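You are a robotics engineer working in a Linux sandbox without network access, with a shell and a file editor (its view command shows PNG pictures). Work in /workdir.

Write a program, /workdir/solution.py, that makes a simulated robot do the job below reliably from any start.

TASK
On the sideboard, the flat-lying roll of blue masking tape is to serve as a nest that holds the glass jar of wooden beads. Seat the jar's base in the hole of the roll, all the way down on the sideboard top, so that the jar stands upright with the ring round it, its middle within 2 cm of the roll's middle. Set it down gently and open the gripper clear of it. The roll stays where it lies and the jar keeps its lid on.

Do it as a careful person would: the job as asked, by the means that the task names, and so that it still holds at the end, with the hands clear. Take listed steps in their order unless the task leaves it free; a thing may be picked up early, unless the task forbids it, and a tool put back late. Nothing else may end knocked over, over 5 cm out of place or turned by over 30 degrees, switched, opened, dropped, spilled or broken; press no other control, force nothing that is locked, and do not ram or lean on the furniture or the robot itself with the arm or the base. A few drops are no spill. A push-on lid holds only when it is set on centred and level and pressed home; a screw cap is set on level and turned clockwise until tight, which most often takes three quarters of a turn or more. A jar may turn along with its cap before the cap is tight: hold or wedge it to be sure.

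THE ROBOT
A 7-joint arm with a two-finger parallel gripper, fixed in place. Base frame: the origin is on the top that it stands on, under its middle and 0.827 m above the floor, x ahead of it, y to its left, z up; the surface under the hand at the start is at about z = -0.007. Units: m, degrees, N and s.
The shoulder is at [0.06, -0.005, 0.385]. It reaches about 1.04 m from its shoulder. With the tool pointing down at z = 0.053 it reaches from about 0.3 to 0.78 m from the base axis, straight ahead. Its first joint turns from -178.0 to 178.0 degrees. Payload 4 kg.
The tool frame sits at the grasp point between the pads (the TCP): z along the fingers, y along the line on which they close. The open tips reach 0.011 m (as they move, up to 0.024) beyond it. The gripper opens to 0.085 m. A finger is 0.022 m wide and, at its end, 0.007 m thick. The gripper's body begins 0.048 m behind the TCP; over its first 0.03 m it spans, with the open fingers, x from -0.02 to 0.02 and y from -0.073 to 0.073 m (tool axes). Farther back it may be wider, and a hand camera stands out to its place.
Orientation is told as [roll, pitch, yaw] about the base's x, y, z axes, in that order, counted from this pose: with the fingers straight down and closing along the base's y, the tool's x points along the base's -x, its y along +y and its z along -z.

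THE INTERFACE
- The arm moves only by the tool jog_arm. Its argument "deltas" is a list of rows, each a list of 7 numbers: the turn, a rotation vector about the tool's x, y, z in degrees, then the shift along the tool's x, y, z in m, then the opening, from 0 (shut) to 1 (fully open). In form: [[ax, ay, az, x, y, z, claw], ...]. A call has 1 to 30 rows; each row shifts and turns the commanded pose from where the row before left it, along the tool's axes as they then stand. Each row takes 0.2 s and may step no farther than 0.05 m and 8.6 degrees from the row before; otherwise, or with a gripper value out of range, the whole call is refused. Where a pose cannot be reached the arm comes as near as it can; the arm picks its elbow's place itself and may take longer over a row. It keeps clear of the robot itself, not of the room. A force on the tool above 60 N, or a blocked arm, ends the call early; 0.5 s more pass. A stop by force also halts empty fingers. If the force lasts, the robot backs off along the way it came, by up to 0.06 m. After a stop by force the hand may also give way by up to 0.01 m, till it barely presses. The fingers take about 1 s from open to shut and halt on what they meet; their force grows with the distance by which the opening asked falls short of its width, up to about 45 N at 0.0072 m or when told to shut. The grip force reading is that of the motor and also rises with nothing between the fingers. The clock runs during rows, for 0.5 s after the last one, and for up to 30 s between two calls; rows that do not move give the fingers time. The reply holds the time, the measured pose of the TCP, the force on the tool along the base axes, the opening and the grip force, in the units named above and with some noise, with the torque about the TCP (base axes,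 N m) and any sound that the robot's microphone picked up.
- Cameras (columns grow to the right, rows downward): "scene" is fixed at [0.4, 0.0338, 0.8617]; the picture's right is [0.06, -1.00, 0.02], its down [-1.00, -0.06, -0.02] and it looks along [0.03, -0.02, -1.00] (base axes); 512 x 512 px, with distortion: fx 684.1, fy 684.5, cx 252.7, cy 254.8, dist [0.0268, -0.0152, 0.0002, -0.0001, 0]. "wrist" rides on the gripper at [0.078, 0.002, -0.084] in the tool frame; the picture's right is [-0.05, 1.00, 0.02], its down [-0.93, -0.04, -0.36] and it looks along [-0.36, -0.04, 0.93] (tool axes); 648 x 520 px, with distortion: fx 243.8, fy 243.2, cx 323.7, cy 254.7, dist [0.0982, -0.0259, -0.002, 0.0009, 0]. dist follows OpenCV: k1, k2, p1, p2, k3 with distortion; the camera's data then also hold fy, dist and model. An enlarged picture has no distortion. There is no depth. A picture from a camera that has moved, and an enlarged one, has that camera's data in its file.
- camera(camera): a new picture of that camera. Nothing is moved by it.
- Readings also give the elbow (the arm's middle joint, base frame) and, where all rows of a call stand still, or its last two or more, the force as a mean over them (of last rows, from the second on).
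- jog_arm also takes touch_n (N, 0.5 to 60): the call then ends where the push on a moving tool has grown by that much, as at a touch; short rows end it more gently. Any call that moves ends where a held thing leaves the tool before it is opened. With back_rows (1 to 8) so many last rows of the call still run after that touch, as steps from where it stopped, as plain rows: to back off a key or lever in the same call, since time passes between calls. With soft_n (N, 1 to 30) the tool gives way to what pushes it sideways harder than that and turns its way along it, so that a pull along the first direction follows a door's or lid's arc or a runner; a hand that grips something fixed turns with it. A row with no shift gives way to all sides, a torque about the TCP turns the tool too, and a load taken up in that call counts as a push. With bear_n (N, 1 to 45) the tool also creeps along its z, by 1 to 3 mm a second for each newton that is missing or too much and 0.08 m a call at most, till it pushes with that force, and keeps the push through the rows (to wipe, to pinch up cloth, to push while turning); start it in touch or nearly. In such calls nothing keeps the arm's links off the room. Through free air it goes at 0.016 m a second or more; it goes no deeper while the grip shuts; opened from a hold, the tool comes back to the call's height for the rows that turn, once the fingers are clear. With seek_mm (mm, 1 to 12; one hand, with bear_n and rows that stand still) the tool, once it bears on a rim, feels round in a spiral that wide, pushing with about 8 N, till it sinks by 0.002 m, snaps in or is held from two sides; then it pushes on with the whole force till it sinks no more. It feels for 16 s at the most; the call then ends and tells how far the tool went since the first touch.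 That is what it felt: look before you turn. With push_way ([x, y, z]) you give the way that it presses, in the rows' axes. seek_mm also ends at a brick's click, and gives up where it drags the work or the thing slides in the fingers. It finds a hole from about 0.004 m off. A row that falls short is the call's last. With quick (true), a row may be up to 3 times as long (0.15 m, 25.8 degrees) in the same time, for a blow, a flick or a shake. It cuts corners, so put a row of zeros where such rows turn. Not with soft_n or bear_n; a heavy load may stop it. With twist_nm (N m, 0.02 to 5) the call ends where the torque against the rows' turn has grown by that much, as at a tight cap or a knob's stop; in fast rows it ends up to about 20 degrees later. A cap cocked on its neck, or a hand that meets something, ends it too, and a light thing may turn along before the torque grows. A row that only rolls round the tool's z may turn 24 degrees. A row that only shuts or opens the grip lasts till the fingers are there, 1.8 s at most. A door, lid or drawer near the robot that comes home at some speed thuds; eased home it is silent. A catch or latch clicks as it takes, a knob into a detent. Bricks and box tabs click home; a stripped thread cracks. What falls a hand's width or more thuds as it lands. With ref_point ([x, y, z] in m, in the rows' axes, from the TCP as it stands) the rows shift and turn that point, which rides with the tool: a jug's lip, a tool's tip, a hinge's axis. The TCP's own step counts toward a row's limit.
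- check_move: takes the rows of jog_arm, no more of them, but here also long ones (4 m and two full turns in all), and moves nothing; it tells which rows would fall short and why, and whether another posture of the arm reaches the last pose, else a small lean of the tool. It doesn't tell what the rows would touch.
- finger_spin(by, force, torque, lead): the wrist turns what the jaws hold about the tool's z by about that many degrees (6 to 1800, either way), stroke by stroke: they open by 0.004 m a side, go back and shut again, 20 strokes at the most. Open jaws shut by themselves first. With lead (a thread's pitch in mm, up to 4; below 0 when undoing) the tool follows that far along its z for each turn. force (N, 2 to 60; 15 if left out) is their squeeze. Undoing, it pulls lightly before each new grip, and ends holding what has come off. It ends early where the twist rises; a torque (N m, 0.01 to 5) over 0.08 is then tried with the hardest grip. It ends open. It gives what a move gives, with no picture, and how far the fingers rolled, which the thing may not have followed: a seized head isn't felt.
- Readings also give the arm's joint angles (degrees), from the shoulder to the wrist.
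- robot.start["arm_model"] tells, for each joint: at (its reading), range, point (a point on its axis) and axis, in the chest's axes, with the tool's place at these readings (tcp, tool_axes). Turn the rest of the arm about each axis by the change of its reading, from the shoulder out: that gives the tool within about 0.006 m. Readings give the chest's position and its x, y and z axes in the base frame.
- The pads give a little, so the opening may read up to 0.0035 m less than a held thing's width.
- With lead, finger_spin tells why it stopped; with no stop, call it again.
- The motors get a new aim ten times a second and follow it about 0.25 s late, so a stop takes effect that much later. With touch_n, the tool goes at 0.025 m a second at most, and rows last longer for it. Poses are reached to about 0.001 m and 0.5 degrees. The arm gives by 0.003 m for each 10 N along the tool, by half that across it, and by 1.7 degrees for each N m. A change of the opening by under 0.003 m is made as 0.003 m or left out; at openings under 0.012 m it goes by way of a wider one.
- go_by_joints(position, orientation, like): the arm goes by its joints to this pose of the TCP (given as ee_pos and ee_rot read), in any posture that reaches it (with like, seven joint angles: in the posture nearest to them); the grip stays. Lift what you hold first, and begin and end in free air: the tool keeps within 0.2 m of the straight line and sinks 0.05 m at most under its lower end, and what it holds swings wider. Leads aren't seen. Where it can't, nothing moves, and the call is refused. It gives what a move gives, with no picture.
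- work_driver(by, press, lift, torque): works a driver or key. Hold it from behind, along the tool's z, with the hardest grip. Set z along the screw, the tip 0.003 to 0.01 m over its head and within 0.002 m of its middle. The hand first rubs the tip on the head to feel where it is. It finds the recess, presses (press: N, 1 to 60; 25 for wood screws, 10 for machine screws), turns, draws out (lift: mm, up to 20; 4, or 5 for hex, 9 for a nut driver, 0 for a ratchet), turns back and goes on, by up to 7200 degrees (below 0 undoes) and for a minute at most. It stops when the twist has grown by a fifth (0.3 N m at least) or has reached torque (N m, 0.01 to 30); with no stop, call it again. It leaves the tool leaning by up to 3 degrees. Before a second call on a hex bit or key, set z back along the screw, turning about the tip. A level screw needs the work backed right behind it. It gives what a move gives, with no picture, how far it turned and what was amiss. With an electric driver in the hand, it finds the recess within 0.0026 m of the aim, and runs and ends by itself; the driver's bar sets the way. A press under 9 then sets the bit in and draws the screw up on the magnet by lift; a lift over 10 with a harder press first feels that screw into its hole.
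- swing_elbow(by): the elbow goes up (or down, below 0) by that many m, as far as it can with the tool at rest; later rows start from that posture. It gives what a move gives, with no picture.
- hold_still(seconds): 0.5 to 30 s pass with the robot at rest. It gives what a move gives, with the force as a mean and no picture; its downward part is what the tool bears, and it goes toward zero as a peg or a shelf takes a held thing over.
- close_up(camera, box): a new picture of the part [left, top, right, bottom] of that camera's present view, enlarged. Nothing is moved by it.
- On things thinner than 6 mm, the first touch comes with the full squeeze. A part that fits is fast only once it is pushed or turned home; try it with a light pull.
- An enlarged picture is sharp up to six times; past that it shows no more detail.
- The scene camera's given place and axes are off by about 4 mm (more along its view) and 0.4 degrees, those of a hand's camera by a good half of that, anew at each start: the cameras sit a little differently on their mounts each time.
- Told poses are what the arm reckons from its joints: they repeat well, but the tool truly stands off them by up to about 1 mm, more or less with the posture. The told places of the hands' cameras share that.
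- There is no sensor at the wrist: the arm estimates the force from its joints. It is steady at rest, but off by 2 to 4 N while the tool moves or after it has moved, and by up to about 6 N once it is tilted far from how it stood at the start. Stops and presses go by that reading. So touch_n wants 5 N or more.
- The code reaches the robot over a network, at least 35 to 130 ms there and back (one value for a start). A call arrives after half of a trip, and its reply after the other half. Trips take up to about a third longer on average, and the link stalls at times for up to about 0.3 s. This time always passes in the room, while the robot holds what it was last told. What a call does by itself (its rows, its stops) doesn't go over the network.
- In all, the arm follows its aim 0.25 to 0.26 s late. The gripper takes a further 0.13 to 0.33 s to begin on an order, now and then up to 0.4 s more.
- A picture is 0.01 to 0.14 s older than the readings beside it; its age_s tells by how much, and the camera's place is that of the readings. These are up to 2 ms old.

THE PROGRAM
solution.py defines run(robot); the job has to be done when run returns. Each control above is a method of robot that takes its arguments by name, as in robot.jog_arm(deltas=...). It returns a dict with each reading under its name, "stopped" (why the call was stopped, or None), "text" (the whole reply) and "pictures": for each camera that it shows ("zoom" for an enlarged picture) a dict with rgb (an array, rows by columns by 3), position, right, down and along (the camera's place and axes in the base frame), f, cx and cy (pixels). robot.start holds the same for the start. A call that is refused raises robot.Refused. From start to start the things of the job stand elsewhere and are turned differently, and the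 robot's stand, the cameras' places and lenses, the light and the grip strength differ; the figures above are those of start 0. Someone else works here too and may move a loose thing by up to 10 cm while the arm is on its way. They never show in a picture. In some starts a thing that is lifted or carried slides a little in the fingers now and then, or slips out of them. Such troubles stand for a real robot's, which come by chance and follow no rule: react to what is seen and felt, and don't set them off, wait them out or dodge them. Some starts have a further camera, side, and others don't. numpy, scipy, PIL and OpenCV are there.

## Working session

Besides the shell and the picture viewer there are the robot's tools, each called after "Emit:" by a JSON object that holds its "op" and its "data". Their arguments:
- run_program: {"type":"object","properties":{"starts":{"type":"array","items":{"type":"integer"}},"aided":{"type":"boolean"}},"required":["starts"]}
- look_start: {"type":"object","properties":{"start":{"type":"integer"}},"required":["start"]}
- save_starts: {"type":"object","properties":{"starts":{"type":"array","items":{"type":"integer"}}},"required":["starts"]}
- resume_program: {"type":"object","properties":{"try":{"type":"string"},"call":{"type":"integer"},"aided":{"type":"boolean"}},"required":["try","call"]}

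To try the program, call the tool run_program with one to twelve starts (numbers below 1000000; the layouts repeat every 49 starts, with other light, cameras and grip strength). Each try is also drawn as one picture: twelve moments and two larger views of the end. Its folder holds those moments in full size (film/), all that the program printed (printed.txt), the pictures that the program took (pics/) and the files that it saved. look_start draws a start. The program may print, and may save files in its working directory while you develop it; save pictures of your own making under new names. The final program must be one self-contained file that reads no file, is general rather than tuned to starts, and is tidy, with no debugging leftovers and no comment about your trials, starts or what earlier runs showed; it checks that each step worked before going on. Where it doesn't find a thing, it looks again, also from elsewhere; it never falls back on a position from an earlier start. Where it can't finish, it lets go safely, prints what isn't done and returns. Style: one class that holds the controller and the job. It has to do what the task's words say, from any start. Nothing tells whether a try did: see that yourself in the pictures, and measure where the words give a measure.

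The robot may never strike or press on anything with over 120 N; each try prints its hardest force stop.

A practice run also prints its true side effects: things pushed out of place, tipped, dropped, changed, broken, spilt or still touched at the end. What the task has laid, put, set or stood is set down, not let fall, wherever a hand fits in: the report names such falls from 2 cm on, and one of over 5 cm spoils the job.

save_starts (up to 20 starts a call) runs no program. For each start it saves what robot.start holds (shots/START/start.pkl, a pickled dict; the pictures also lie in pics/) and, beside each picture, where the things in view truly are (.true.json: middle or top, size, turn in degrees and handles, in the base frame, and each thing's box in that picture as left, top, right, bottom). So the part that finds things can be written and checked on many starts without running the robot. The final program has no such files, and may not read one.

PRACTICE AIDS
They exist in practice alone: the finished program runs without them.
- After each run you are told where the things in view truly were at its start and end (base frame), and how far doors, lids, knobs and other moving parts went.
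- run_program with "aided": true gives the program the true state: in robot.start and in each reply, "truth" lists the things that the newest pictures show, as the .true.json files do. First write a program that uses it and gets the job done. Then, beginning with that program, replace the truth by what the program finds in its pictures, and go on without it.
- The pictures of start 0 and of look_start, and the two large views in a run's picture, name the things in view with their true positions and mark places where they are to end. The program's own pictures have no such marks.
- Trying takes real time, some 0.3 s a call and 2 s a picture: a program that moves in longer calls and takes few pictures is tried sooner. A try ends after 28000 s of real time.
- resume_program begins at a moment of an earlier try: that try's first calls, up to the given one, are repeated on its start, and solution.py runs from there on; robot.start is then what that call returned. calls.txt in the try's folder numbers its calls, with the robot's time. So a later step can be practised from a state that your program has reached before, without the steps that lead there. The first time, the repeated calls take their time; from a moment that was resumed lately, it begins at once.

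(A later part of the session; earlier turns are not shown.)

View /workdir/pics/a.png

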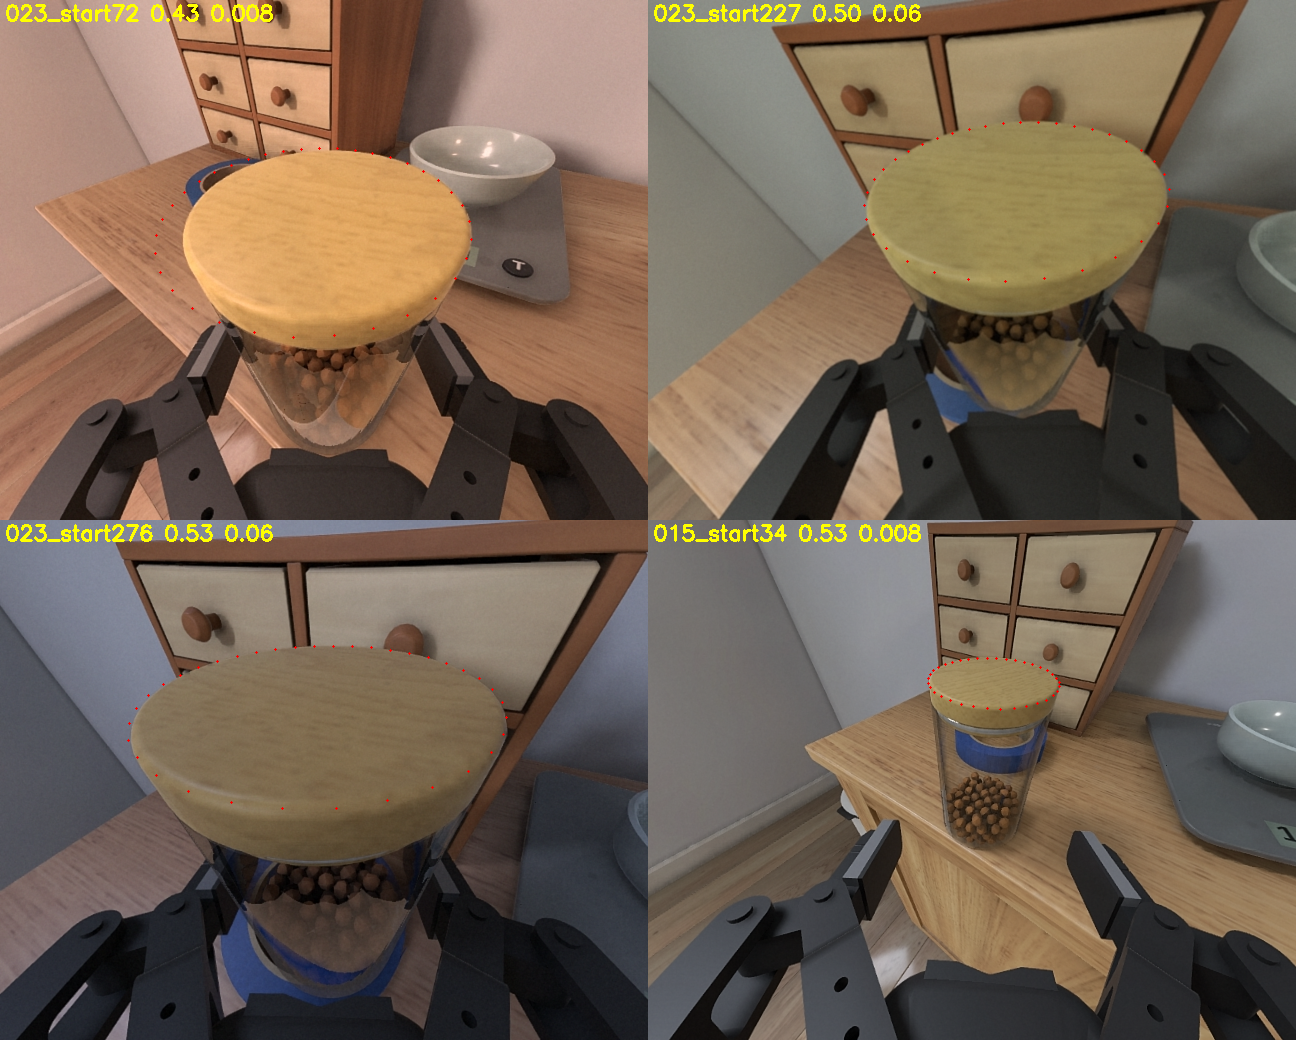

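```bash
cd /workdir && sed -n 1,450p core.py
```

```text
"""Seat the jar of beads in the hole of the roll of masking tape.

The roll's hole and the jar's lid are level circles. Each is measured from four wrist views,
which also give the camera's mounting error and a height map of what stands nearby. The lid
sits loosely, so the jar is gripped from the side, well down on its glass. It is carried low,
watched for sliding, lowered by touch, and measured once more after it has been let go.

A circle is an array (x, y, z, radius). A pose is (x, y, z, heading, tilt): the heading is the
direction in which the hand's camera stands out, and the tilt turns the fingers from straight
down toward that direction, both in degrees.
"""
from itertools import product

import cv2
import numpy as np
from scipy.optimize import least_squares
from scipy.sparse.csgraph import connected_components
from scipy.spatial import cKDTree
from scipy.spatial.transform import Rotation

UP = np.array([0.0, 0.0, 1.0])
FINGERS_DOWN = np.diag([-1.0, 1.0, -1.0])

# Rough height and radius of each thing's circle; they only set the scale of the search.
ROUGH = {"roll": (0.020, 0.041), "jar": (0.118, 0.035)}
ROLL_OUTSIDE = 1.38     # the roll's outer radius over that of the tape's inner edge
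ROLL_HEIGHT = 0.6       # a first guess at its height, in the same measure
LID_SIDE = 0.009        # from the lid's upper edge to its lower edge

VOXEL = 0.005
SURVEY_HEIGHT = 0.30
CLEAR_HEIGHT = 0.24     # the hand is over everything on the sideboard
CLEAR_TILT = 55         # the hand's tilt at that height, which the wrist can still bend to
GRIP_TILT = 72
STAND_OFF = 0.085       # from the grip back along the fingers, to where they are clear of the jar
CARRY_GAP = 0.013       # the jar's base over the top of the roll
MAX_SLIDE = 0.016       # after more slide than this, the jar is stood down and gripped anew
ROUNDS = 9              # of measuring and trying, before the job is given up

# Places to search from: bearing from the workplace's middle, distance out, and the hand's turn.
LOOKOUTS = ((5, 0.42, 100), (18, 0.58, 140), (3, 0.55, 60), (28, 0.33, 60))

# The hand as balls: x, y, z in the tool frame, and radius.
HAND = np.array([[0, 0.046, 0, 0.013], [0, -0.046, 0, 0.013],
                 [0, 0.054, -0.035, 0.021], [0, -0.054, -0.035, 0.021],
                 [0, 0.054, -0.07, 0.023], [0, -0.054, -0.07, 0.023],
                 [0, 0, -0.10, 0.045], [0, 0, -0.15, 0.048], [0, 0, -0.21, 0.05],
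                 [0, 0, -0.26, 0.05], [0, 0, -0.31, 0.055],
                 [0.085, 0, -0.10, 0.03], [-0.04, 0, -0.105, 0.026], [0.05, 0, -0.165, 0.045]])

# The robot's own deck and mast: the x range, y range and top of each, as far as the hand can meet them.
BODY = (((-0.10, 0.125), (-0.13, 0.215), 0.10), ((-0.075, -0.015), (0.13, 0.19), 0.25))
MAST = (-0.045, 0.16)
MAST_ROOM = ((0.60, 0.75), (0.095, 0.15))   # heights, and how far the arm keeps from the mast there


class NestJob:
    """Controls the arm and does the job. A step that goes wrong raises RuntimeError."""

    def __init__(self, robot):
        self.robot = robot
        self.state = robot.start

        model = robot.start["arm_model"]
        shoulder, elbow, wrist = (np.array(model["point"][i]) for i in (1, 3, 5))
        self.links = np.linalg.norm([elbow - shoulder, wrist - elbow, model["tcp"] - wrist], axis=1)
        self.shoulder = np.array([*model["point"][0][:2], shoulder[2]]) + robot.start["chest position"]
        self.limits = np.array(model["range"]).T

        self.place = self.axes = self.heading = self.tilt = None    # the commanded pose
        self.claw = 1.0
        self.adopt_measured_pose()

        pictures = robot.start["pictures"]
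        self.fixed_cameras = [name for name in pictures if name != "wrist"]
        steepest = min((pictures[name] for name in self.fixed_cameras), key=lambda view: view["along"][2])
        eye, along = np.array(steepest["position"]), np.array(steepest["along"])
        self.work = eye - along * eye[2] / along[2]     # the middle of the workplace

        self.mount = np.zeros(6)    # shift and turn that correct the wrist camera's given pose
        self.surveys = []           # every accepted survey, for the mount's sake
        self.latest = {}            # the newest survey of each thing
        self.expected = {}          # where each thing was last seen or left
        self.table = None           # height of the sideboard top
        self.obstacles = None
        self.open_side = 1          # 1 if the sideboard's front is on the arm's left, else -1
        self.held = None            # how the jar sits in the hand
        self.trouble = "it was not seen standing there"
        self.first_views = [self.prepare(*entry) for entry in pictures.items()]

    # ---------------------------------------------------------------- motion

    @staticmethod
    def attitude(heading, tilt):
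        """The tool's axes, as columns, for a heading and a tilt."""
        turn = Rotation.from_euler("xyz", [0, tilt, heading + 180], degrees=True)
        return turn.as_matrix() @ FINGERS_DOWN

    @staticmethod
    def direction(degrees):
        return np.array([np.cos(np.radians(degrees)), np.sin(np.radians(degrees))])

    @staticmethod
    def apart(a, b):
        """Level distance between points."""
        return np.linalg.norm(np.asarray(a)[..., :2] - np.asarray(b)[..., :2], axis=-1)

    def bearing(self, point):
        return np.degrees(np.arctan2(point[1] - self.shoulder[1], point[0] - self.shoulder[0]))

    def tool_pose(self):
        """The measured place and axes of the tool."""
        turn = Rotation.from_euler("xyz", self.state["ee_rot"], degrees=True)
        return np.array(self.state["ee_pos"]), turn.as_matrix() @ FINGERS_DOWN

    def adopt(self, pose):
        self.place, (self.heading, self.tilt) = np.array(pose[:3]), pose[3:]
        self.axes = self.attitude(self.heading, self.tilt)

    def adopt_measured_pose(self):
        self.place, self.axes = self.tool_pose()
        bearing, closing = self.bearing(self.place), self.axes[:, 1]
        turn = np.degrees(np.arctan2(closing[0], -closing[1])) - bearing
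        self.heading, self.tilt = bearing + (turn + 180) % 360 - 180, self.state["ee_rot"][1]

    def posture(self, pose):
        """Joint angles for a pose. The elbow is up, or swung aside just enough to clear the mast."""
        def ball_joint(turn, way):
            return np.array([np.arctan2(way * turn[1, 2], way * turn[0, 2]), way * np.arccos(turn[2, 2]),
                             np.arctan2(-way * turn[2, 1], -way * turn[2, 0])])

        upper, fore, hand = self.links
        axes = self.attitude(*pose[3:])
        wrist = pose[:3] - hand * axes[:, 2] - self.shoulder
        span, slew = np.linalg.norm(wrist), np.arctan2(wrist[1], wrist[0])
        bend = np.arccos(np.clip((span ** 2 - upper ** 2 - fore ** 2) / (2 * upper * fore), -1, 1))
        lift = np.arccos(wrist[2] / span) - np.arctan2(fore * np.sin(bend), upper + fore * np.cos(bend))
        for swing in np.radians(np.arange(0, 41, 5)):
            arm = Rotation.from_rotvec(swing * wrist / span) * Rotation.from_euler("ZY", [slew, lift])
            points = self.shoulder + np.linspace([0 * wrist, wrist], upper * arm.apply(UP), 15)
            if np.all(self.apart(points, MAST) > np.interp(points[..., 2], *MAST_ROOM)):
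                break
        forearm = (arm * Rotation.from_euler("Y", bend)).as_matrix()
        wrist_way = -1 if pose[4] > 0 else 1    # bent back, it keeps a tilted hand's last joint in range
        return np.degrees([*ball_joint(arm.as_matrix(), np.sign(lift)), bend,
                           *ball_joint(forearm.T @ axes * [-1, -1, 1], wrist_way) * [-1, 1, 1]])

    def pose_of(self, joints):
        """The tool's place and axes at these joint angles."""
        place, turn = self.shoulder, Rotation.identity()
        for link, roll, bend in zip(self.links, joints[:6:2] * [1, -1, -1], joints[1::2]):
            turn = turn * Rotation.from_euler("ZY", [roll, bend], degrees=True)
            place = place + link * turn.apply(UP)
        return place, (turn * Rotation.from_euler("Z", 180 - joints[6], degrees=True)).as_matrix()

    def rows_through(self, poses):
        """The rows that lead from the commanded pose through these poses."""
        place, axes, rows = self.place, self.axes, []
        for pose in np.array(poses):
            ahead = self.attitude(*pose[3:])
            turn = Rotation.from_matrix(axes.T @ ahead).as_rotvec(degrees=True)
            rows.append([*turn.tolist(), *((pose[:3] - place) @ axes).tolist(), self.claw])
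            place, axes = pose[:3], ahead
        return rows

    def in_reach(self, poses):
        return "would fall short" not in self.robot.check_move(deltas=self.rows_through(poses))["text"]

    def move(self, pose, speed=0.2, touch=None):
        """Go straight to a pose, or to just a place. Returns why the move was stopped, or None."""
        start = np.array([*self.place, self.heading, self.tilt])
        goal = np.array([*pose, *start[len(pose):]])
        shift, turn = (np.linalg.norm(part) for part in np.split(goal - start, [3]))
        count = int(max(shift / (0.2 * speed), turn / 5)) + 1
        options = {"touch_n": touch} if touch else {}
        for poses in np.split(np.linspace(start, goal, count + 1)[1:], range(30, count, 30)):
            self.state = self.robot.jog_arm(deltas=self.rows_through(poses), **options)
            self.adopt(poses[-1])
            if self.state["stopped"] or np.linalg.norm(self.tool_pose()[0] - self.place) > 0.006:
                self.adopt_measured_pose()
                return self.state["stopped"] or "the arm fell short"
        return None

    def go(self, pose, **options):
        """A move that has to arrive."""
        stopped = self.move(pose, **options)
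        if stopped:
            raise RuntimeError(f"a move did not arrive ({stopped})")

    def travel(self, pose):
        """Go by the joints from one high pose to another, in legs that keep the hand up."""
        start, goal = np.array(self.state["joint angles"]), self.posture(pose)
        for joints in np.linspace(start, goal, int(np.abs(goal - start)[:6].max() / 60) + 2)[1:]:
            via, axes = self.pose_of(joints)
            via[2] = max(via[2], CLEAR_HEIGHT)
            angles = Rotation.from_matrix(axes @ FINGERS_DOWN).as_euler("xyz", degrees=True)
            self.state = self.robot.go_by_joints(position=via.tolist(), orientation=angles.tolist(),
                                                 like=joints.tolist())
            self.adopt_measured_pose()
            if self.state["stopped"]:
                raise RuntimeError(f"a move did not arrive ({self.state['stopped']})")
        self.adopt(pose)

    def set_claw(self, opening):
        self.claw = opening
        self.state = self.robot.jog_arm(deltas=[[0, 0, 0, 0, 0, 0, opening]] * 3)

    def rise(self, height=CLEAR_HEIGHT):
        if self.place[2] < height - 0.005:
            self.move([*self.place[:2], height, self.heading, min(self.tilt, CLEAR_TILT)], speed=0.1)

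    def swing_in(self):
        """Bring the hand in from the side, so that it neither goes high nor turns close to the wall."""
        # Tall things stand far out. Close in, the forearm may be just under a fitting on the wall.
        reach = self.apart(self.place, self.shoulder)
        self.rise(np.interp(reach, [0.36, 0.46], [0.175, CLEAR_HEIGHT]))
        bearing, middle = self.bearing(self.place), self.bearing(self.work)
        turn = np.clip(bearing, middle + 5, middle + 30) - bearing
        spot = self.shoulder[:2] + reach * self.direction(bearing + turn)
        self.go([*spot, max(self.place[2], CLEAR_HEIGHT), self.heading + turn], speed=0.1)

    # -------------------------------------------------------------- pictures

    def look(self, camera="wrist"):
        return self.prepare(camera, self.robot.camera(camera=camera)["pictures"][camera])

    def look_around(self):
        return [self.look(camera) for camera in ["wrist", *self.fixed_cameras]]

    def prepare(self, camera, picture):
        """A picture with its log colours and a mask of what the hand does not hide."""
        view = dict(picture, on_wrist=camera == "wrist", tool=self.tool_pose())
        view["axes"] = np.array([picture[key] for key in ("right", "down", "along")], float)
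        view["colour"] = np.log(cv2.GaussianBlur(picture["rgb"].astype(np.float32), (0, 0), 0.7) + 8)
        view["clear"] = np.ones(picture["rgb"].shape[:2], np.float32)
        if view["on_wrist"]:
            tcp, axes = view["tool"]
            boxes = [((-0.02, 0.02), (-0.08, 0.08), (-0.09, -0.048))]
            for side in (-1, 1):
                boxes += [((-0.014, 0.014), (side * 0.038, side * 0.058), (-0.03, 0.015)),
                          ((-0.022, 0.022), (side * 0.036, side * 0.08), (-0.06, -0.022))]
            for box in boxes:
                self.hide(view, tcp + np.array(list(product(*box))) @ axes.T)
        return view

    def hide(self, view, points):
        """Mask out the convex body that these points span."""
        cv2.fillConvexPoly(view["clear"], cv2.convexHull(self.project(view, points).astype(np.int32)), 0)

    def hide_jar(self, view, base, top):
        rim = base[:2] + (self.jar[3] + 0.001) * self.direction(np.arange(0, 360, 15)).T
        self.hide(view, np.array([[*point, z] for point in rim for z in (base[2] + 0.003, top)]))

    def eye(self, view, mount=None):
        """The camera's place and its axes, as rows, with the mounting error taken out."""
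        if not view["on_wrist"]:
            return np.asarray(view["position"]), view["axes"]
        mount = self.mount if mount is None else mount
        return (view["position"] + mount[:3] @ view["axes"],
                Rotation.from_rotvec(mount[3:]).as_matrix() @ view["axes"])

    def project(self, view, points):
        place, axes = self.eye(view)
        local = (points - place) @ axes.T
        depth = np.maximum(local[..., 2], 1e-3)
        x, y = local[..., 0] / depth, local[..., 1] / depth
        k1, k2, p1, p2, k3 = view.get("dist", np.zeros(5))
        r2 = np.minimum(x * x + y * y, 3.0)
        in_field = r2 < 3.0
        gain = 1 + r2 * (k1 + r2 * (k2 + r2 * k3))
        u = x * gain + in_field * (2 * p1 * x * y + p2 * (r2 + 2 * x * x))
        v = y * gain + in_field * (2 * p2 * x * y + p1 * (r2 + 2 * y * y))
        pixels = [view["f"] * u + view["cx"], view.get("fy", view["f"]) * v + view["cy"]]
        return np.stack(pixels, -1).clip(-9999, 9999)

    def sample(self, view, x, y, z):
        """Log colours at a grid of points, and which of the points are in sight."""
        pixels = self.project(view, np.stack(np.broadcast_arrays(x, y, z), -1)).astype(np.float32)
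        colour = cv2.remap(view["colour"], pixels, None, cv2.INTER_LINEAR, borderMode=cv2.BORDER_REPLICATE)
        return colour, cv2.remap(view["clear"], pixels, None, cv2.INTER_LINEAR) > 0.99

    def at_height(self, view, circle, height):
        """The circle at another height that looks the same in this view."""
        apex = np.append(self.eye(view)[0], 0)
        return apex + (circle - apex) * (height - apex[2]) / (circle[2] - apex[2])

    # ------------------------------------------------------- finding circles

    def candidates(self, view, name, middle, span, height):
        """The likeliest circles of a thing within span of middle, as (score, circle)."""
        cell, radius = 0.002, ROUGH[name][1]
        steps = np.arange(-span - 0.09, span + 0.09, cell)
        x, y = np.meshgrid(middle[0] + steps, middle[1] + steps)
        colour, seen = self.sample(view, x, y, height)
        red, green, blue = cv2.split(colour)
        kernel_x, kernel_y = np.meshgrid(*[np.arange(-45, 46) * cell] * 2)
        distance, angle = np.hypot(kernel_x, kernel_y), np.arctan2(kernel_y, kernel_x)

        def band(image, inner, outer, weight=1.0):
            """The image's mean over a ring round each point."""
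            ring = (distance >= inner) & (distance <= outer)
            return cv2.filter2D((image * seen).astype(np.float32), -1, weight * ring / ring.sum(),
                                borderType=cv2.BORDER_CONSTANT)

        if name == "roll":
            # A blue ring with no blue inside or outside it.
            tape = np.clip((blue - red - 0.2) / 0.25, 0, 1)
            radii = radius * np.array([0.88, 0.96, 1.04, 1.12])
            scores = [(band(tape, 1.03 * r, 1.33 * r) - band(tape, 0.7 * r, 0.95 * r)
                       - band(tape, 1.65 * r, 1.9 * r)) / np.maximum(band(seen, 1.03 * r, 1.33 * r), 0.5)
                      for r in radii]
        else:
            # A plain, warm disc whose colour edges run round it.
            tone = np.dstack([0.5 * green, (red + green) / 2 - blue, red - green])
            dx, dy = (cv2.Sobel(tone, -1, *order, scale=0.125) for order in ((1, 0), (0, 1)))
            energy = (dx * dx + dy * dy).sum(2) + 0.015 ** 2
            square, slant = (dx * dx - dy * dy).sum(2) / energy, (2 * dx * dy).sum(2) / energy
            warm = band((red - blue > 0.22) & (green - blue > 0.05), 0, 0.75 * radius) ** 2
            plain = np.clip(2 - band(np.minimum(np.sqrt(energy), 0.1), 0, 0.7 * radius) / 0.03, 0, 1)
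            radii = radius * np.linspace(0.8, 1.25, 11)
            scores = [warm * plain * (band(square, r - 0.0015, r + 0.0015, np.cos(2 * angle))
                                      + band(slant, r - 0.0015, r + 0.0015, np.sin(2 * angle)))
                      for r in radii]

        best, size = np.max(scores, 0), np.argmax(scores, 0)
        best[np.hypot(x - middle[0], y - middle[1]) > span] = 0
        found = []
        while best.max() > 0.3 and len(found) < 4:
            peak = np.unravel_index(best.argmax(), best.shape)
            found.append((best[peak], np.array([x[peak], y[peak], height, radii[size[peak]]])))
            best[np.hypot(x - x[peak], y - y[peak]) < 0.03] = 0
        return found

    def trace(self, view, name, circle, keep_radius=False):
        """Fit a circle to the edge near it. Returns it and the share of it that lies on an edge."""
        circle = np.array(circle, float)
        eye = self.eye(view)[0]
        pixel = max(np.linalg.norm(circle[:3] - eye) / view["f"], 0.0005)
        angles = np.linspace(0, 2 * np.pi, 120, endpoint=False)
        spokes = np.arange(len(angles))
        outward = np.c_[np.cos(angles), np.sin(angles)]
        design = np.c_[outward, np.full(len(angles), not keep_radius)]
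        offsets, step = np.linspace(-0.006, 0.006, 81, retstep=True)
        for slack in (0.004, 0.0025, 0.0015):
            # Where the lid's side faces the camera, its outline is its lower edge.
            lower = (name == "jar") & (outward @ (eye[:2] - circle[:2]) > circle[3])
            x, y = (circle[i] + np.outer(outward[:, i], circle[3] + offsets) for i in (0, 1))
            colour, seen = self.sample(view, x, y, (circle[2] - LID_SIDE * lower)[:, None])
            level = np.exp(colour) / np.exp(colour).mean(1, keepdims=True)
            level = cv2.GaussianBlur(level, (0, 0), sigmaX=0.6 * pixel / step, sigmaY=0.7)
            red, green, blue = np.moveaxis(np.gradient(level, axis=1) * pixel / step, 2, 0)
            if name == "roll":
                edge = (blue - red) / 4
            else:
                edge = np.linalg.norm([0.4 * green, (red + green) / 2 - blue, red - green], axis=0)
            peaks = edge * (edge >= np.maximum(np.roll(edge, 1, 1), np.roll(edge, -1, 1)))
            pick = (peaks * np.exp(-0.5 * (offsets / slack) ** 2))[:, 1:-1].argmax(1) + 1
            good = seen[spokes, pick] & (peaks[spokes, pick] > 0.015)
            if good.sum() < 14:
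                return circle, 0.0
            weight = 1.0 * good
            for tolerance in (3, 2, 1, 1, 0.5, 0.5, 0.5):
                change = np.linalg.lstsq(design * weight[:, None], offsets[pick] * weight, rcond=None)[0]
                miss = (design @ change - offsets[pick]) / max(pixel, 0.001)
                weight = good / (1 + (miss / tolerance) ** 2)
            circle[[0, 1, 3]] += change
        return circle, float(np.mean(good & (np.abs(miss) < 0.7)))

    def find(self, view, name, middle, span, height=None):
        """The best circle of a thing in one view, as (score, circle), or (0, None)."""
        found = [(0.0, None)]
        for score, rough in self.candidates(view, name, middle, span, height or ROUGH[name][0]):
            circle, share = self.trace(view, name, rough)
            if name == "jar" and self.is_hole(view, circle):
                continue
            found.append(((score + share) / 2, circle))
        return max(found, key=lambda entry: entry[0])

    def is_hole(self, view, circle):
        """Whether a wooden disc is just the sideboard, seen through the roll."""
        seen = self.at_height(view, circle, self.roll[2])
        return self.apart(seen, self.roll) < 0.025 and seen[3] < 1.07 * self.roll[3]

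    # ------------------------------------------------------------- measuring

    @property
    def roll(self):
        return self.latest["roll"]["circle"]

    @roll.setter
    def roll(self, circle):
        self.latest["roll"], self.expected["roll"] = dict(self.latest["roll"], circle=circle), circle

    @property
    def jar(self):
        return self.latest["jar"]["circle"]

    @property
    def jar_height(self):
        return min(survey["circle"][2] for survey in self.surveys if survey["name"] == "jar") - self.table

    def locate(self, name, views):
        """Find and measure a thing: where it is expected, then by these views, then by new ones."""
        if name in self.expected and self.survey(name, self.expected[name]):
            return
        tried = []
        for lookout in (None, *LOOKOUTS):
            if lookout:
                bearing = self.bearing(self.work) + lookout[0]
                spot = self.shoulder[:2] + lookout[1] * self.direction(bearing)
                self.travel([*spot, SURVEY_HEIGHT, bearing + lookout[2], 0])
                views = self.look_around()
            hints = [self.find(view, name, self.work, 0.55) for view in views]
            for score, hint in sorted(hints, key=lambda entry: -entry[0]):
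                if score < 0.5 or sum(self.apart(hint, place) < 0.05 for place in tried) >= 1 + (score > 0.62):
                    continue
                tried.append(hint)
                if self.survey(name, hint):
                    return
        raise RuntimeError(f"the {name} was not found")

    def survey(self, name, hint):
        """Measure a thing from the four corners of a rectangle. Returns whether the views agree."""
        bearing, out = self.bearing(hint), self.apart(hint, self.shoulder)
        middle = self.shoulder[:2] + np.clip(out, 0.30, 0.63) * self.direction(bearing)
        heading = bearing + np.interp(out, [0.3, 0.6], [70, 105])
        first = 45 if self.heading - self.bearing(self.place) > heading - bearing else -45
        views, sightings = [], []
        for shift, turn in ((0.03, first), (-0.035, first), (-0.035, -first), (0.03, -first)):
            self.travel([*(middle + shift * self.direction(heading)), SURVEY_HEIGHT, heading + turn, 0])
            views.append(self.look())
            score, circle = self.find(views[-1], name, hint, 0.14)
            if score > 0.55:
                sightings.append(self.sighting(views[-1], circle))

        choices = [sightings] + [sightings[:i] + sightings[i + 1:] for i in range(len(sightings))]
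        for chosen in choices:
            survey = {"name": name, "views": views, "sightings": chosen,
                      "circle": np.array([*hint[:2], *ROUGH[name]])}
            if len(chosen) >= 3 and self.adjust(self.surveys + [survey]):
                self.surveys.append(survey)
                self.latest[name], self.expected[name] = survey, survey["circle"]
                return True
        return False

    def sighting(self, view, circle):
        """A circle as the camera saw it: its middle in the camera's axes, and its radius."""
        place, axes = self.eye(view)
        return view, np.linalg.solve(axes.T, circle[:3] - place), circle[3]
```

```bash
cd /workdir && sed -n 450,900p core.py
```

```text
    def adjust(self, surveys):
        """Fit the camera's mount and the circles to all sightings; keep the fit if it is sound."""
        def misses(unknowns):
            rows = [unknowns[:3] / 0.003, unknowns[3:6] / np.radians(0.25)]
            for survey, circle in zip(surveys, unknowns[6:].reshape(-1, 4)):
                for view, middle, radius in survey["sightings"]:
                    place, axes = self.eye(view, unknowns[:6])
                    ray = middle @ axes
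                    scale = (circle[2] - place[2]) / ray[2]
                    rows.append(np.append((place + scale * ray - circle[:3])[:2],
                                          scale * radius - circle[3]) / 0.0004)
            return np.concatenate(rows)

        fit = least_squares(misses, np.concatenate([self.mount] + [s["circle"] for s in surveys]),
                            x_scale=0.01)
        circles = fit.x[6:].reshape(-1, 4)
        oddness = np.abs(circles[:, 2:] - [ROUGH[s["name"]] for s in surveys]) / [0.05, 0.009]
        if np.abs(fit.fun).max() > 4 or oddness.max() > 1:
            return False
        self.mount = fit.x[:6]
        for survey, circle in zip(surveys, circles):
            survey["circle"] = circle
        return True

    def glimpse_roll(self):
        """Measure the roll by what shows of it past the standing jar. Returns whether enough did."""
        fits = []
        for view in self.latest["jar"]["views"]:
            self.hide_jar(view, np.array([*self.jar[:2], self.table]), self.jar[2])
            fits.append(self.trace(view, "roll", self.roll, keep_radius=True))
        circle, share = max(fits, key=lambda fit: fit[1])
        if share > 0.25:
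            self.roll = circle
        return share > 0.25

    def take_stock(self):
        """Measure where the roll and the jar are now."""
        views, self.first_views = self.first_views or self.look_around(), None
        if "jar" in self.expected and self.apart(self.expected["jar"], self.roll) < 0.06:
            self.locate("jar", views)
            if self.table is not None and self.glimpse_roll():
                return
        self.locate("roll", views)
        fixed = [self.look(camera) for camera in self.fixed_cameras]
        self.locate("jar", fixed + self.latest["roll"]["views"][::3])

    def point_cloud(self, views):
        """Points on textured surfaces: each view is matched with its two neighbours, level by level."""
        focal, half = 170, 190
        slope_x, slope_y = np.meshgrid(*[np.arange(-half, half + 1) / focal] * 2)
        eyes = [self.eye(view)[0] for view in views]
        textures, contrasts = [], []
        for view, eye in zip(views, eyes):
            colour, seen = self.sample(view, eye[0] + slope_x, eye[1] + slope_y, eye[2] - 1)
            grey = colour.mean(2)
            detail = (grey - cv2.GaussianBlur(grey, (0, 0), 2.5))
            detail *= cv2.erode(seen.astype(np.uint8), np.ones((9, 9)))
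            contrasts.append(np.abs(detail))
            textures.append(detail / np.sqrt(cv2.blur(detail * detail, (7, 7)) + 0.006 ** 2))

        nearness, levels = np.linspace(0.7, 7.5, 130), np.arange(130, dtype=np.int16)
        clouds = []
        for own, (eye, texture) in enumerate(zip(eyes, textures)):
            power = cv2.blur(texture * texture, (9, 9)) + 0.02
            match = np.ones((len(nearness), *texture.shape), np.float32)
            for other, (level, depth) in product((own - 1, (own + 1) % len(views)), enumerate(1 / nearness)):
                other_depth = depth + eyes[other][2] - eye[2]
                scale = depth / other_depth
                shift = half * (1 - scale) + focal * (eye - eyes[other])[:2] / other_depth
                moved = cv2.warpAffine(textures[other], np.c_[scale * np.eye(2), shift], texture.shape,
                                       flags=cv2.INTER_LINEAR | cv2.WARP_INVERSE_MAP)
                likeness = cv2.blur(texture * moved, (9, 9))
                likeness /= np.sqrt(power * (cv2.blur(moved * moved, (9, 9)) + 0.02))
                np.minimum(match[level], likeness, out=match[level])
            level = match[1:-1].argmax(0) + 1
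            below, best, above = (np.take_along_axis(match, level[None] + i, 0)[0] for i in (-1, 0, 1))
            match[np.abs(levels[:, None, None] - level.astype(np.int16)) <= 4] = 0
            sure = (best > 0.7) & (best > match.max(0) + 0.15) & (contrasts[own] > 0.008)
            peak = level + 0.5 * (above - below) / np.maximum(2 * best - above - below, 1e-3)
            rays = np.c_[slope_x[sure], slope_y[sure], -np.ones(sure.sum())]
            clouds.append(eye + rays / np.interp(peak[sure], levels, nearness)[:, None])

        # A point counts only where another view's matching has found points as well.
        kept = []
        for own, cloud in enumerate(clouds):
            others = cKDTree(np.vstack(clouds[:own] + clouds[own + 1:]))
            kept.append(cloud[others.query(cloud, k=[6], distance_upper_bound=0.006)[0][:, 0] < 0.006])
        return np.vstack(kept), np.repeat(eyes, [len(cloud) for cloud in kept], axis=0)

    @staticmethod
    def clusters(points, gap):
        """A label for each point; points within gap of each other share theirs."""
        tree = cKDTree(points)
        return connected_components(tree.sparse_distance_matrix(tree, gap, output_type="coo_matrix"))[1]

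    def map_surroundings(self):
        """Measure the sideboard's height, and model everything else on it as solid columns."""
        clouds = [self.point_cloud(survey["views"]) for survey in self.latest.values()]
        points, eyes = (np.vstack(part) for part in zip(*clouds))
        in_roll = self.apart(points, self.roll) < ROLL_OUTSIDE * self.roll[3] + 0.015
        in_jar = self.apart(points, self.jar) < self.jar[3] + 0.012
        other = ~(in_roll & (points[:, 2] < self.roll[2] + 0.02)) & ~in_jar

        self.table = self.roll[2] - ROLL_HEIGHT * self.roll[3]
        level = points[other & (np.abs(points[:, 2] - self.table) < 0.007), 2]
        if len(level) > 200:
            self.table = np.median(level)

        raised = np.flatnonzero(other & (points[:, 2] > self.table + 0.013))
        raised = raised[np.unique(np.round(points[raised] / VOXEL), axis=0, return_index=True)[1]]
        label = self.clusters(points[raised], 0.012)
        raised = raised[np.bincount(label)[label] >= 40]
        solid = [points[raised]]
        tall = raised[points[raised, 2] > self.table + 0.035]
        label = self.clusters(points[tall, :2], 0.03)
        for group in (tall[label == i] for i in np.unique(label)):
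            solid.append(self.block_behind(points[group], eyes[group]))

        # The other things stand along the wall, so the side without them is the open front.
        things = np.vstack(solid)[:, :2] - self.shoulder[:2]
        left = self.direction(self.bearing((self.jar + self.roll) / 2) + 90)
        sides = np.sign(things[np.linalg.norm(things, axis=1) > 0.3] @ left)
        self.open_side = -1 if sides.sum() > 0.8 * len(sides) else 1

        for (x0, x1), (y0, y1), top in BODY:
            solid.append(list(product(np.arange(x0, x1, VOXEL), np.arange(y0, y1, VOXEL), [top])))
        tops = np.unique(np.round(np.vstack(solid) / VOXEL), axis=0)
        columns = np.vstack([tops[tops[:, 2] >= drop] - drop * UP for drop in range(0, 52, 2)])
        self.obstacles = cKDTree(VOXEL * np.unique(columns, axis=0))

    def block_behind(self, points, eyes):
        """The top of the block that a tall, wide face belongs to: plain sides give no points."""
        normals = self.direction(np.arange(180)).T
        counts = [np.histogram(points[:, :2] @ normal, 500, (-1.5, 1.5))[0] for normal in normals]
        normal = normals[np.square(counts).sum(1).argmax()]
        normal = normal * np.sign(np.median((eyes - points)[:, :2] @ normal))
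        sideways = np.array([-normal[1], normal[0]])
        out, along = points[:, :2] @ normal, points[:, :2] @ sideways
        top = np.percentile(points[:, 2], 99)
        if top < self.jar[2] or np.ptp(along) < 0.08:
            return np.empty((0, 3))
        out, along = np.meshgrid(np.median(out) - np.arange(0, 0.16, 0.01),
                                 np.linspace(along.min() - 0.008, along.max() + 0.008, 30))
        flat = np.outer(out, normal) + np.outer(along, sideways)
        return np.c_[flat, np.full(len(flat), top + 0.02)]

    # -------------------------------------------------------------- planning

    def way_in(self, spot, heading):
        """The poses that lead to a grip on the jar at this spot: high, stood off, and gripping."""
        # The TCP stops just short of the jar's axis, for the palm's sake, and so low that a
        # sliding jar meets the sideboard before its lid meets the pads.
        grip = np.append(spot[:2] - 0.003 * self.direction(heading), self.jar[2] - 0.55 * self.jar_height)
        off = grip - STAND_OFF * self.attitude(heading, GRIP_TILT)[:, 2]
        return np.array([[*off[:2], CLEAR_HEIGHT, heading, CLEAR_TILT],
                         [*off, heading, GRIP_TILT], [*grip, heading, GRIP_TILT]])

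    def clearance(self, pose):
        """The least gap between the hand, with any jar in it, and the things around."""
        axes = self.attitude(*pose[3:])
        balls = np.c_[pose[:3] + HAND[:, :3] @ axes.T, HAND[:, 3]]
        outside = np.c_[self.apart(balls, self.roll) - ROLL_OUTSIDE * self.roll[3], balls[:, 2] - self.roll[2]]
        to_roll = np.linalg.norm(np.maximum(outside, 0), axis=1) - balls[:, 3]
        if self.held:
            base = pose[:3] + axes @ self.held["base"]
            balls = np.vstack([balls, [[*(base + up * UP), self.jar[3]]
                                       for up in np.linspace(0.02, self.jar_height, 5)]])
        gaps = self.obstacles.query(balls[:, :3], distance_upper_bound=0.12)[0] - balls[:, 3]
        return min(gaps.min(), 4 * to_roll.min(), 0.06)     # the roll is known better than the rest

    def headings(self, spot):
        """A few distinct headings that reach the jar at a spot, those with most room first."""
        low, high = self.limits + [[4], [-4]]
        options = []
        for turn in range(30, 176, 5):
            heading = self.bearing(spot) - self.open_side * turn
            way = self.way_in(spot, heading)
            joints = np.array([self.posture(pose) for pose in way])
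            stretch = max(50 - joints[:, 3].min(), 0)
            if stretch < 28 and np.all((low < joints) & (joints < high)):
                tight = max(0.045 - min(self.clearance(pose) for pose in way[1:]), 0) / 0.015
                options.append((tight ** 2 + (abs(turn - 70) + stretch) / 150, heading))
        chosen = []
        for _, heading in sorted(options):
            if all(abs(heading - other) > 12 for other in chosen):
                chosen.append(heading)
        return chosen[:4]

    def route_cost(self, start, via, end):
        """A route's length, plus a penalty for where it is tight for a carried or a sunken jar."""
        poses = np.vstack([np.linspace(start, via, 9), np.linspace(via, end, 9)])
        sunk = [0, 0, self.roll[2] + CARRY_GAP - self.table, 0, 0]
        gaps = np.array([[self.clearance(pose), self.clearance(pose - sunk)] for pose in poses])
        tight = np.maximum([0.025, 0.005] - gaps, 0) @ [10, 1]
        return round(self.apart(start, via) + self.apart(via, end) + tight.max() + tight.mean(), 3)

    def plan_route(self, spot):
        """Poses that take the jar to over a spot, past the things around."""
        for heading in self.headings(spot):
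            _, off, grip = self.way_in(spot, heading)
            end = grip + [0, 0, self.roll[2] + CARRY_GAP - self.table, 0, 0]
            start = np.array([*self.place[:2], end[2], self.heading, GRIP_TILT])
            across = np.array([start[1] - end[1], end[0] - start[0], 0, 0, 0]) / max(self.apart(start, end), 1e-6)
            vias = [start + (end - start) * [along, along, 0, turned, 0] + aside * across
                    for aside in (0, 0.02, -0.02, 0.04, -0.04, 0.07, -0.07, 0.11, -0.11)
                    for along, turned in ((0.5, 0.5), (0.25, 0), (0.25, 0.5), (0.75, 0.5), (0.75, 1))]
            via = vias[np.argmin([self.route_cost(start, via, end) for via in vias])]
            if self.in_reach([start, via, end, grip, off]):
                return via, end
        raise RuntimeError("the place for the jar is out of reach")

    # ---------------------------------------------------- the jar in the hand

    def sight_lid(self, view, middle, deepest):
        """The lid's middle, going by its size in one close view, or None if it is not near this one."""
        eye = self.eye(view)[0]
        fits = [self.trace(view, "jar", [*(middle - drop * UP), self.jar[3]], keep_radius=True)
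                for drop in np.arange(-0.008, deepest, 0.002)]
        circle, share = max(fits, key=lambda fit: fit[1])
        for _ in range(2):
            circle, share = self.trace(view, "jar", circle)
            circle = self.at_height(view, circle, eye[2] + (circle[2] - eye[2]) * self.jar[3] / circle[3])
        return circle[:3] if share > 0.35 else None

    def has_jar(self):
        return self.held is not None and self.state["grip_width"] > self.held["width"] - 0.008

    def check_hold(self):
        """Make sure of the grip and measure how the jar has moved in it. Returns the view taken."""
        if not self.has_jar():
            raise RuntimeError("the jar slipped out of the fingers")
        view = self.look()
        tcp, axes = view["tool"]
        unmoved = tcp + axes @ self.held["lid"]
        lid = self.sight_lid(view, unmoved, 0.06)
        self.held["upright"] = lid is not None and self.apart(lid, unmoved) < 0.004
        if lid is not None:
            self.held["slide"] = unmoved[2] - lid[2]
        self.expected["jar"] = base = self.jar_base()
        self.hide_jar(view, base, base[2] + self.jar_height)
        return view

    def jar_base(self):
        """Where the middle of the held jar's base is."""
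        tcp, axes = self.tool_pose()
        return tcp + axes @ self.held["base"] - self.held["slide"] * UP

    def place_for(self, base):
        """The place to command so that the held jar's base comes to this point."""
        return self.place + base - self.jar_base()

    # --------------------------------------------------------------- the job

    def line_up(self):
        """Bring the hand high before the jar. Returns the poses that lead on to the grip."""
        for heading in self.headings(self.jar):
            high, off, grip = self.way_in(self.jar, heading)
            try:
                self.travel(high)
            except self.robot.Refused:
                continue
            if self.in_reach([off, grip]):
                return (high + off) / 2, off, (off + grip) / 2, grip
        raise RuntimeError("the jar is out of reach")

    def check_jar(self):
        """Make sure that the jar stands where it was measured. Returns its lid's middle as seen."""
        lid = self.sight_lid(self.look(), self.jar[:3], 0.008)
        ahead_and_across = self.direction(self.heading + np.array([0, 90]))
        if lid is None or np.any(np.abs((lid[:2] - self.jar[:2]) @ ahead_and_across) > [0.012, 0.005]):
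            raise RuntimeError("the jar is no longer seen where it was measured")
        return lid

    def pick_up(self):
        """Close in on the jar step by step, and grip it."""
        for pose in self.line_up():
            self.check_jar()
            self.go(pose, speed=0.05, touch=8)
        self.check_jar()
        self.set_claw(0.0)
        if abs(self.state["grip_width"] - 2 * self.jar[3]) > 0.006:
            raise RuntimeError("the fingers did not close on the jar")
        tcp, axes = self.tool_pose()
        self.held = {"width": self.state["grip_width"], "slide": 0.0, "upright": True,
                     "lid": (self.check_jar() - tcp) @ axes,
                     "base": (self.jar[:3] - self.jar_height * UP - tcp) @ axes}

    def keep_aloft(self, strict=True):
        """Bring the jar's base to just over the height of the roll. Returns the last view."""
        for _ in range(5):
            view = self.check_hold()
            if strict and not (self.held["upright"] and self.held["slide"] < MAX_SLIDE):
                raise RuntimeError("the jar has slipped in the fingers")
            missing = self.roll[2] + CARRY_GAP - self.jar_base()[2]
            if missing < 0.004:
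                return view
            self.go(self.place + missing * UP, speed=0.05)
        raise RuntimeError("the jar keeps sliding")

    def gap_to_roll(self, spot):
        """The level gap between the roll and the jar, if the jar were at this spot."""
        return self.apart(spot, self.roll) - ROLL_OUTSIDE * self.roll[3] - self.jar[3]

    def carry(self, spot, strict=True):
        """Take the jar to over a spot in stages, short ones at the roll, checking the hold."""
        route = self.plan_route(spot)
        view = self.keep_aloft(strict)
        for goal in route:
            share = 0
            while share < 1:
                here = np.array([*self.place, self.heading, self.tilt])
                stage = np.clip(self.gap_to_roll(self.jar_base()) - 0.005, 0.017, 0.12)
                left = self.apart(here, goal)
                share = 1 if left < stage + 0.004 else stage / left
                self.go(here + share * (goal - here) * [1, 1, 0, 1, 1], speed=0.08)
                view = self.keep_aloft(strict)
        return view

    def check_roll(self, view):
        """Make sure that the roll still shows on both sides of the jar."""
        for side in (-1, 1):
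            outward = self.direction(self.heading + side * np.linspace(95, 120, 9))
            x, y = (self.roll[i] + np.outer(outward[i], [1.12, 1.18, 1.24]) * self.roll[3] for i in (0, 1))
            red, _, blue = cv2.split(self.sample(view, x, y, self.roll[2])[0])
            if np.median(blue - red) < 0.1:
                del self.expected["roll"]
                raise RuntimeError("the roll is no longer seen where it was measured")

    def lower(self):
        """Lower the jar slowly until it bears on something. Returns whether that is the sideboard."""
        self.move(self.place_for([*self.jar_base()[:2], self.table - 0.008]), speed=0.012, touch=6)
        self.check_hold()
        return abs(self.jar_base()[2] - self.table) < 0.005

    def seat(self):
        """Carry the jar to the roll and lower it through the hole, down to the sideboard."""
        view = self.carry(self.roll)
        for nudge, turn in ((0, 0), (0.003, 0), (0.003, 180), (0.003, 90), (0.003, 270)):
            self.check_roll(view)
            aim = self.roll[:2] + nudge * self.direction(self.heading + turn)
            for gap in (0.009, 0.005):
                self.move(self.place_for([*aim, self.roll[2] + gap]), speed=0.02, touch=8)
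            if self.lower():
                return
            view = self.keep_aloft()
        del self.expected["roll"]
        raise RuntimeError("the jar would not go into the roll")

    def free_spot(self):
        """The nearest place known to be bare, on the way back to where the jar was picked up."""
        if "roll" in self.expected:
            for spot in np.linspace(self.jar_base()[:2], self.jar[:2], 25):
                if self.gap_to_roll(spot) > 0.008 and self.clearance(self.way_in(spot, self.heading)[2]) > 0.012:
                    return spot
        return self.jar[:2]

    def stand_down(self):
        """After a setback, stand a jar that is still held on the sideboard: near by, or where it was."""
        if not self.has_jar():
            return
        for spot in (self.free_spot(), self.jar[:2]):
            base = self.jar_base()
            if base[2] > self.table + 0.005 and self.apart(spot, base) > 0.003:
                self.attempt(lambda: self.carry(spot, strict=False))
            if not self.has_jar() or self.lower() or self.lower():
                return
        raise RuntimeError("the jar did not come all the way down to the sideboard")

    def let_go(self):
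        """Open the fingers, draw them back from round the jar, and raise the hand."""
        self.held = None
        self.set_claw(1.0)
        if self.state["grip_width"] < 0.082:
            self.state = self.robot.hold_still(seconds=1.0)
        if "jar" in self.latest and self.place[2] < self.jar[2]:
            back = max(STAND_OFF - self.apart(self.place, self.expected["jar"]), 0)
            self.move(self.place - back * self.axes[:, 2], speed=0.06)
        self.rise()

    def is_seated(self):
        """Whether the measured lid is over the roll's middle and as low as on the bare top."""
        lowest = min(survey["circle"][2] for survey in self.surveys if survey["name"] == "jar")
        return self.apart(self.jar, self.roll) < 0.008 and self.jar[2] < lowest + 0.008

    def attempt(self, *steps):
        """Take these steps until one goes wrong. Returns whether none did."""
        try:
            for step in steps:
                step()
        except (RuntimeError, self.robot.Refused) as setback:
            self.trouble = str(setback)
            print(f"Setback: {setback}.")
            return False
        return True

    def run(self):
        self.attempt(self.swing_in)
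        for rounds_left in reversed(range(ROUNDS)):
            if not self.attempt(self.take_stock):
                continue
            if self.is_seated():
                off = 1000 * self.apart(self.jar, self.roll)
                print(f"Done: the jar stands in the roll, {off:.0f} mm off its middle.")
                return
            if rounds_left:
                if not self.attempt(self.map_surroundings, self.pick_up, self.seat):
                    self.attempt(self.stand_down)
                self.attempt(self.let_go)
        print(f"Not done: the jar is not seated in the roll; {self.trouble}.")


def run(robot):
    NestJob(robot).run()
```

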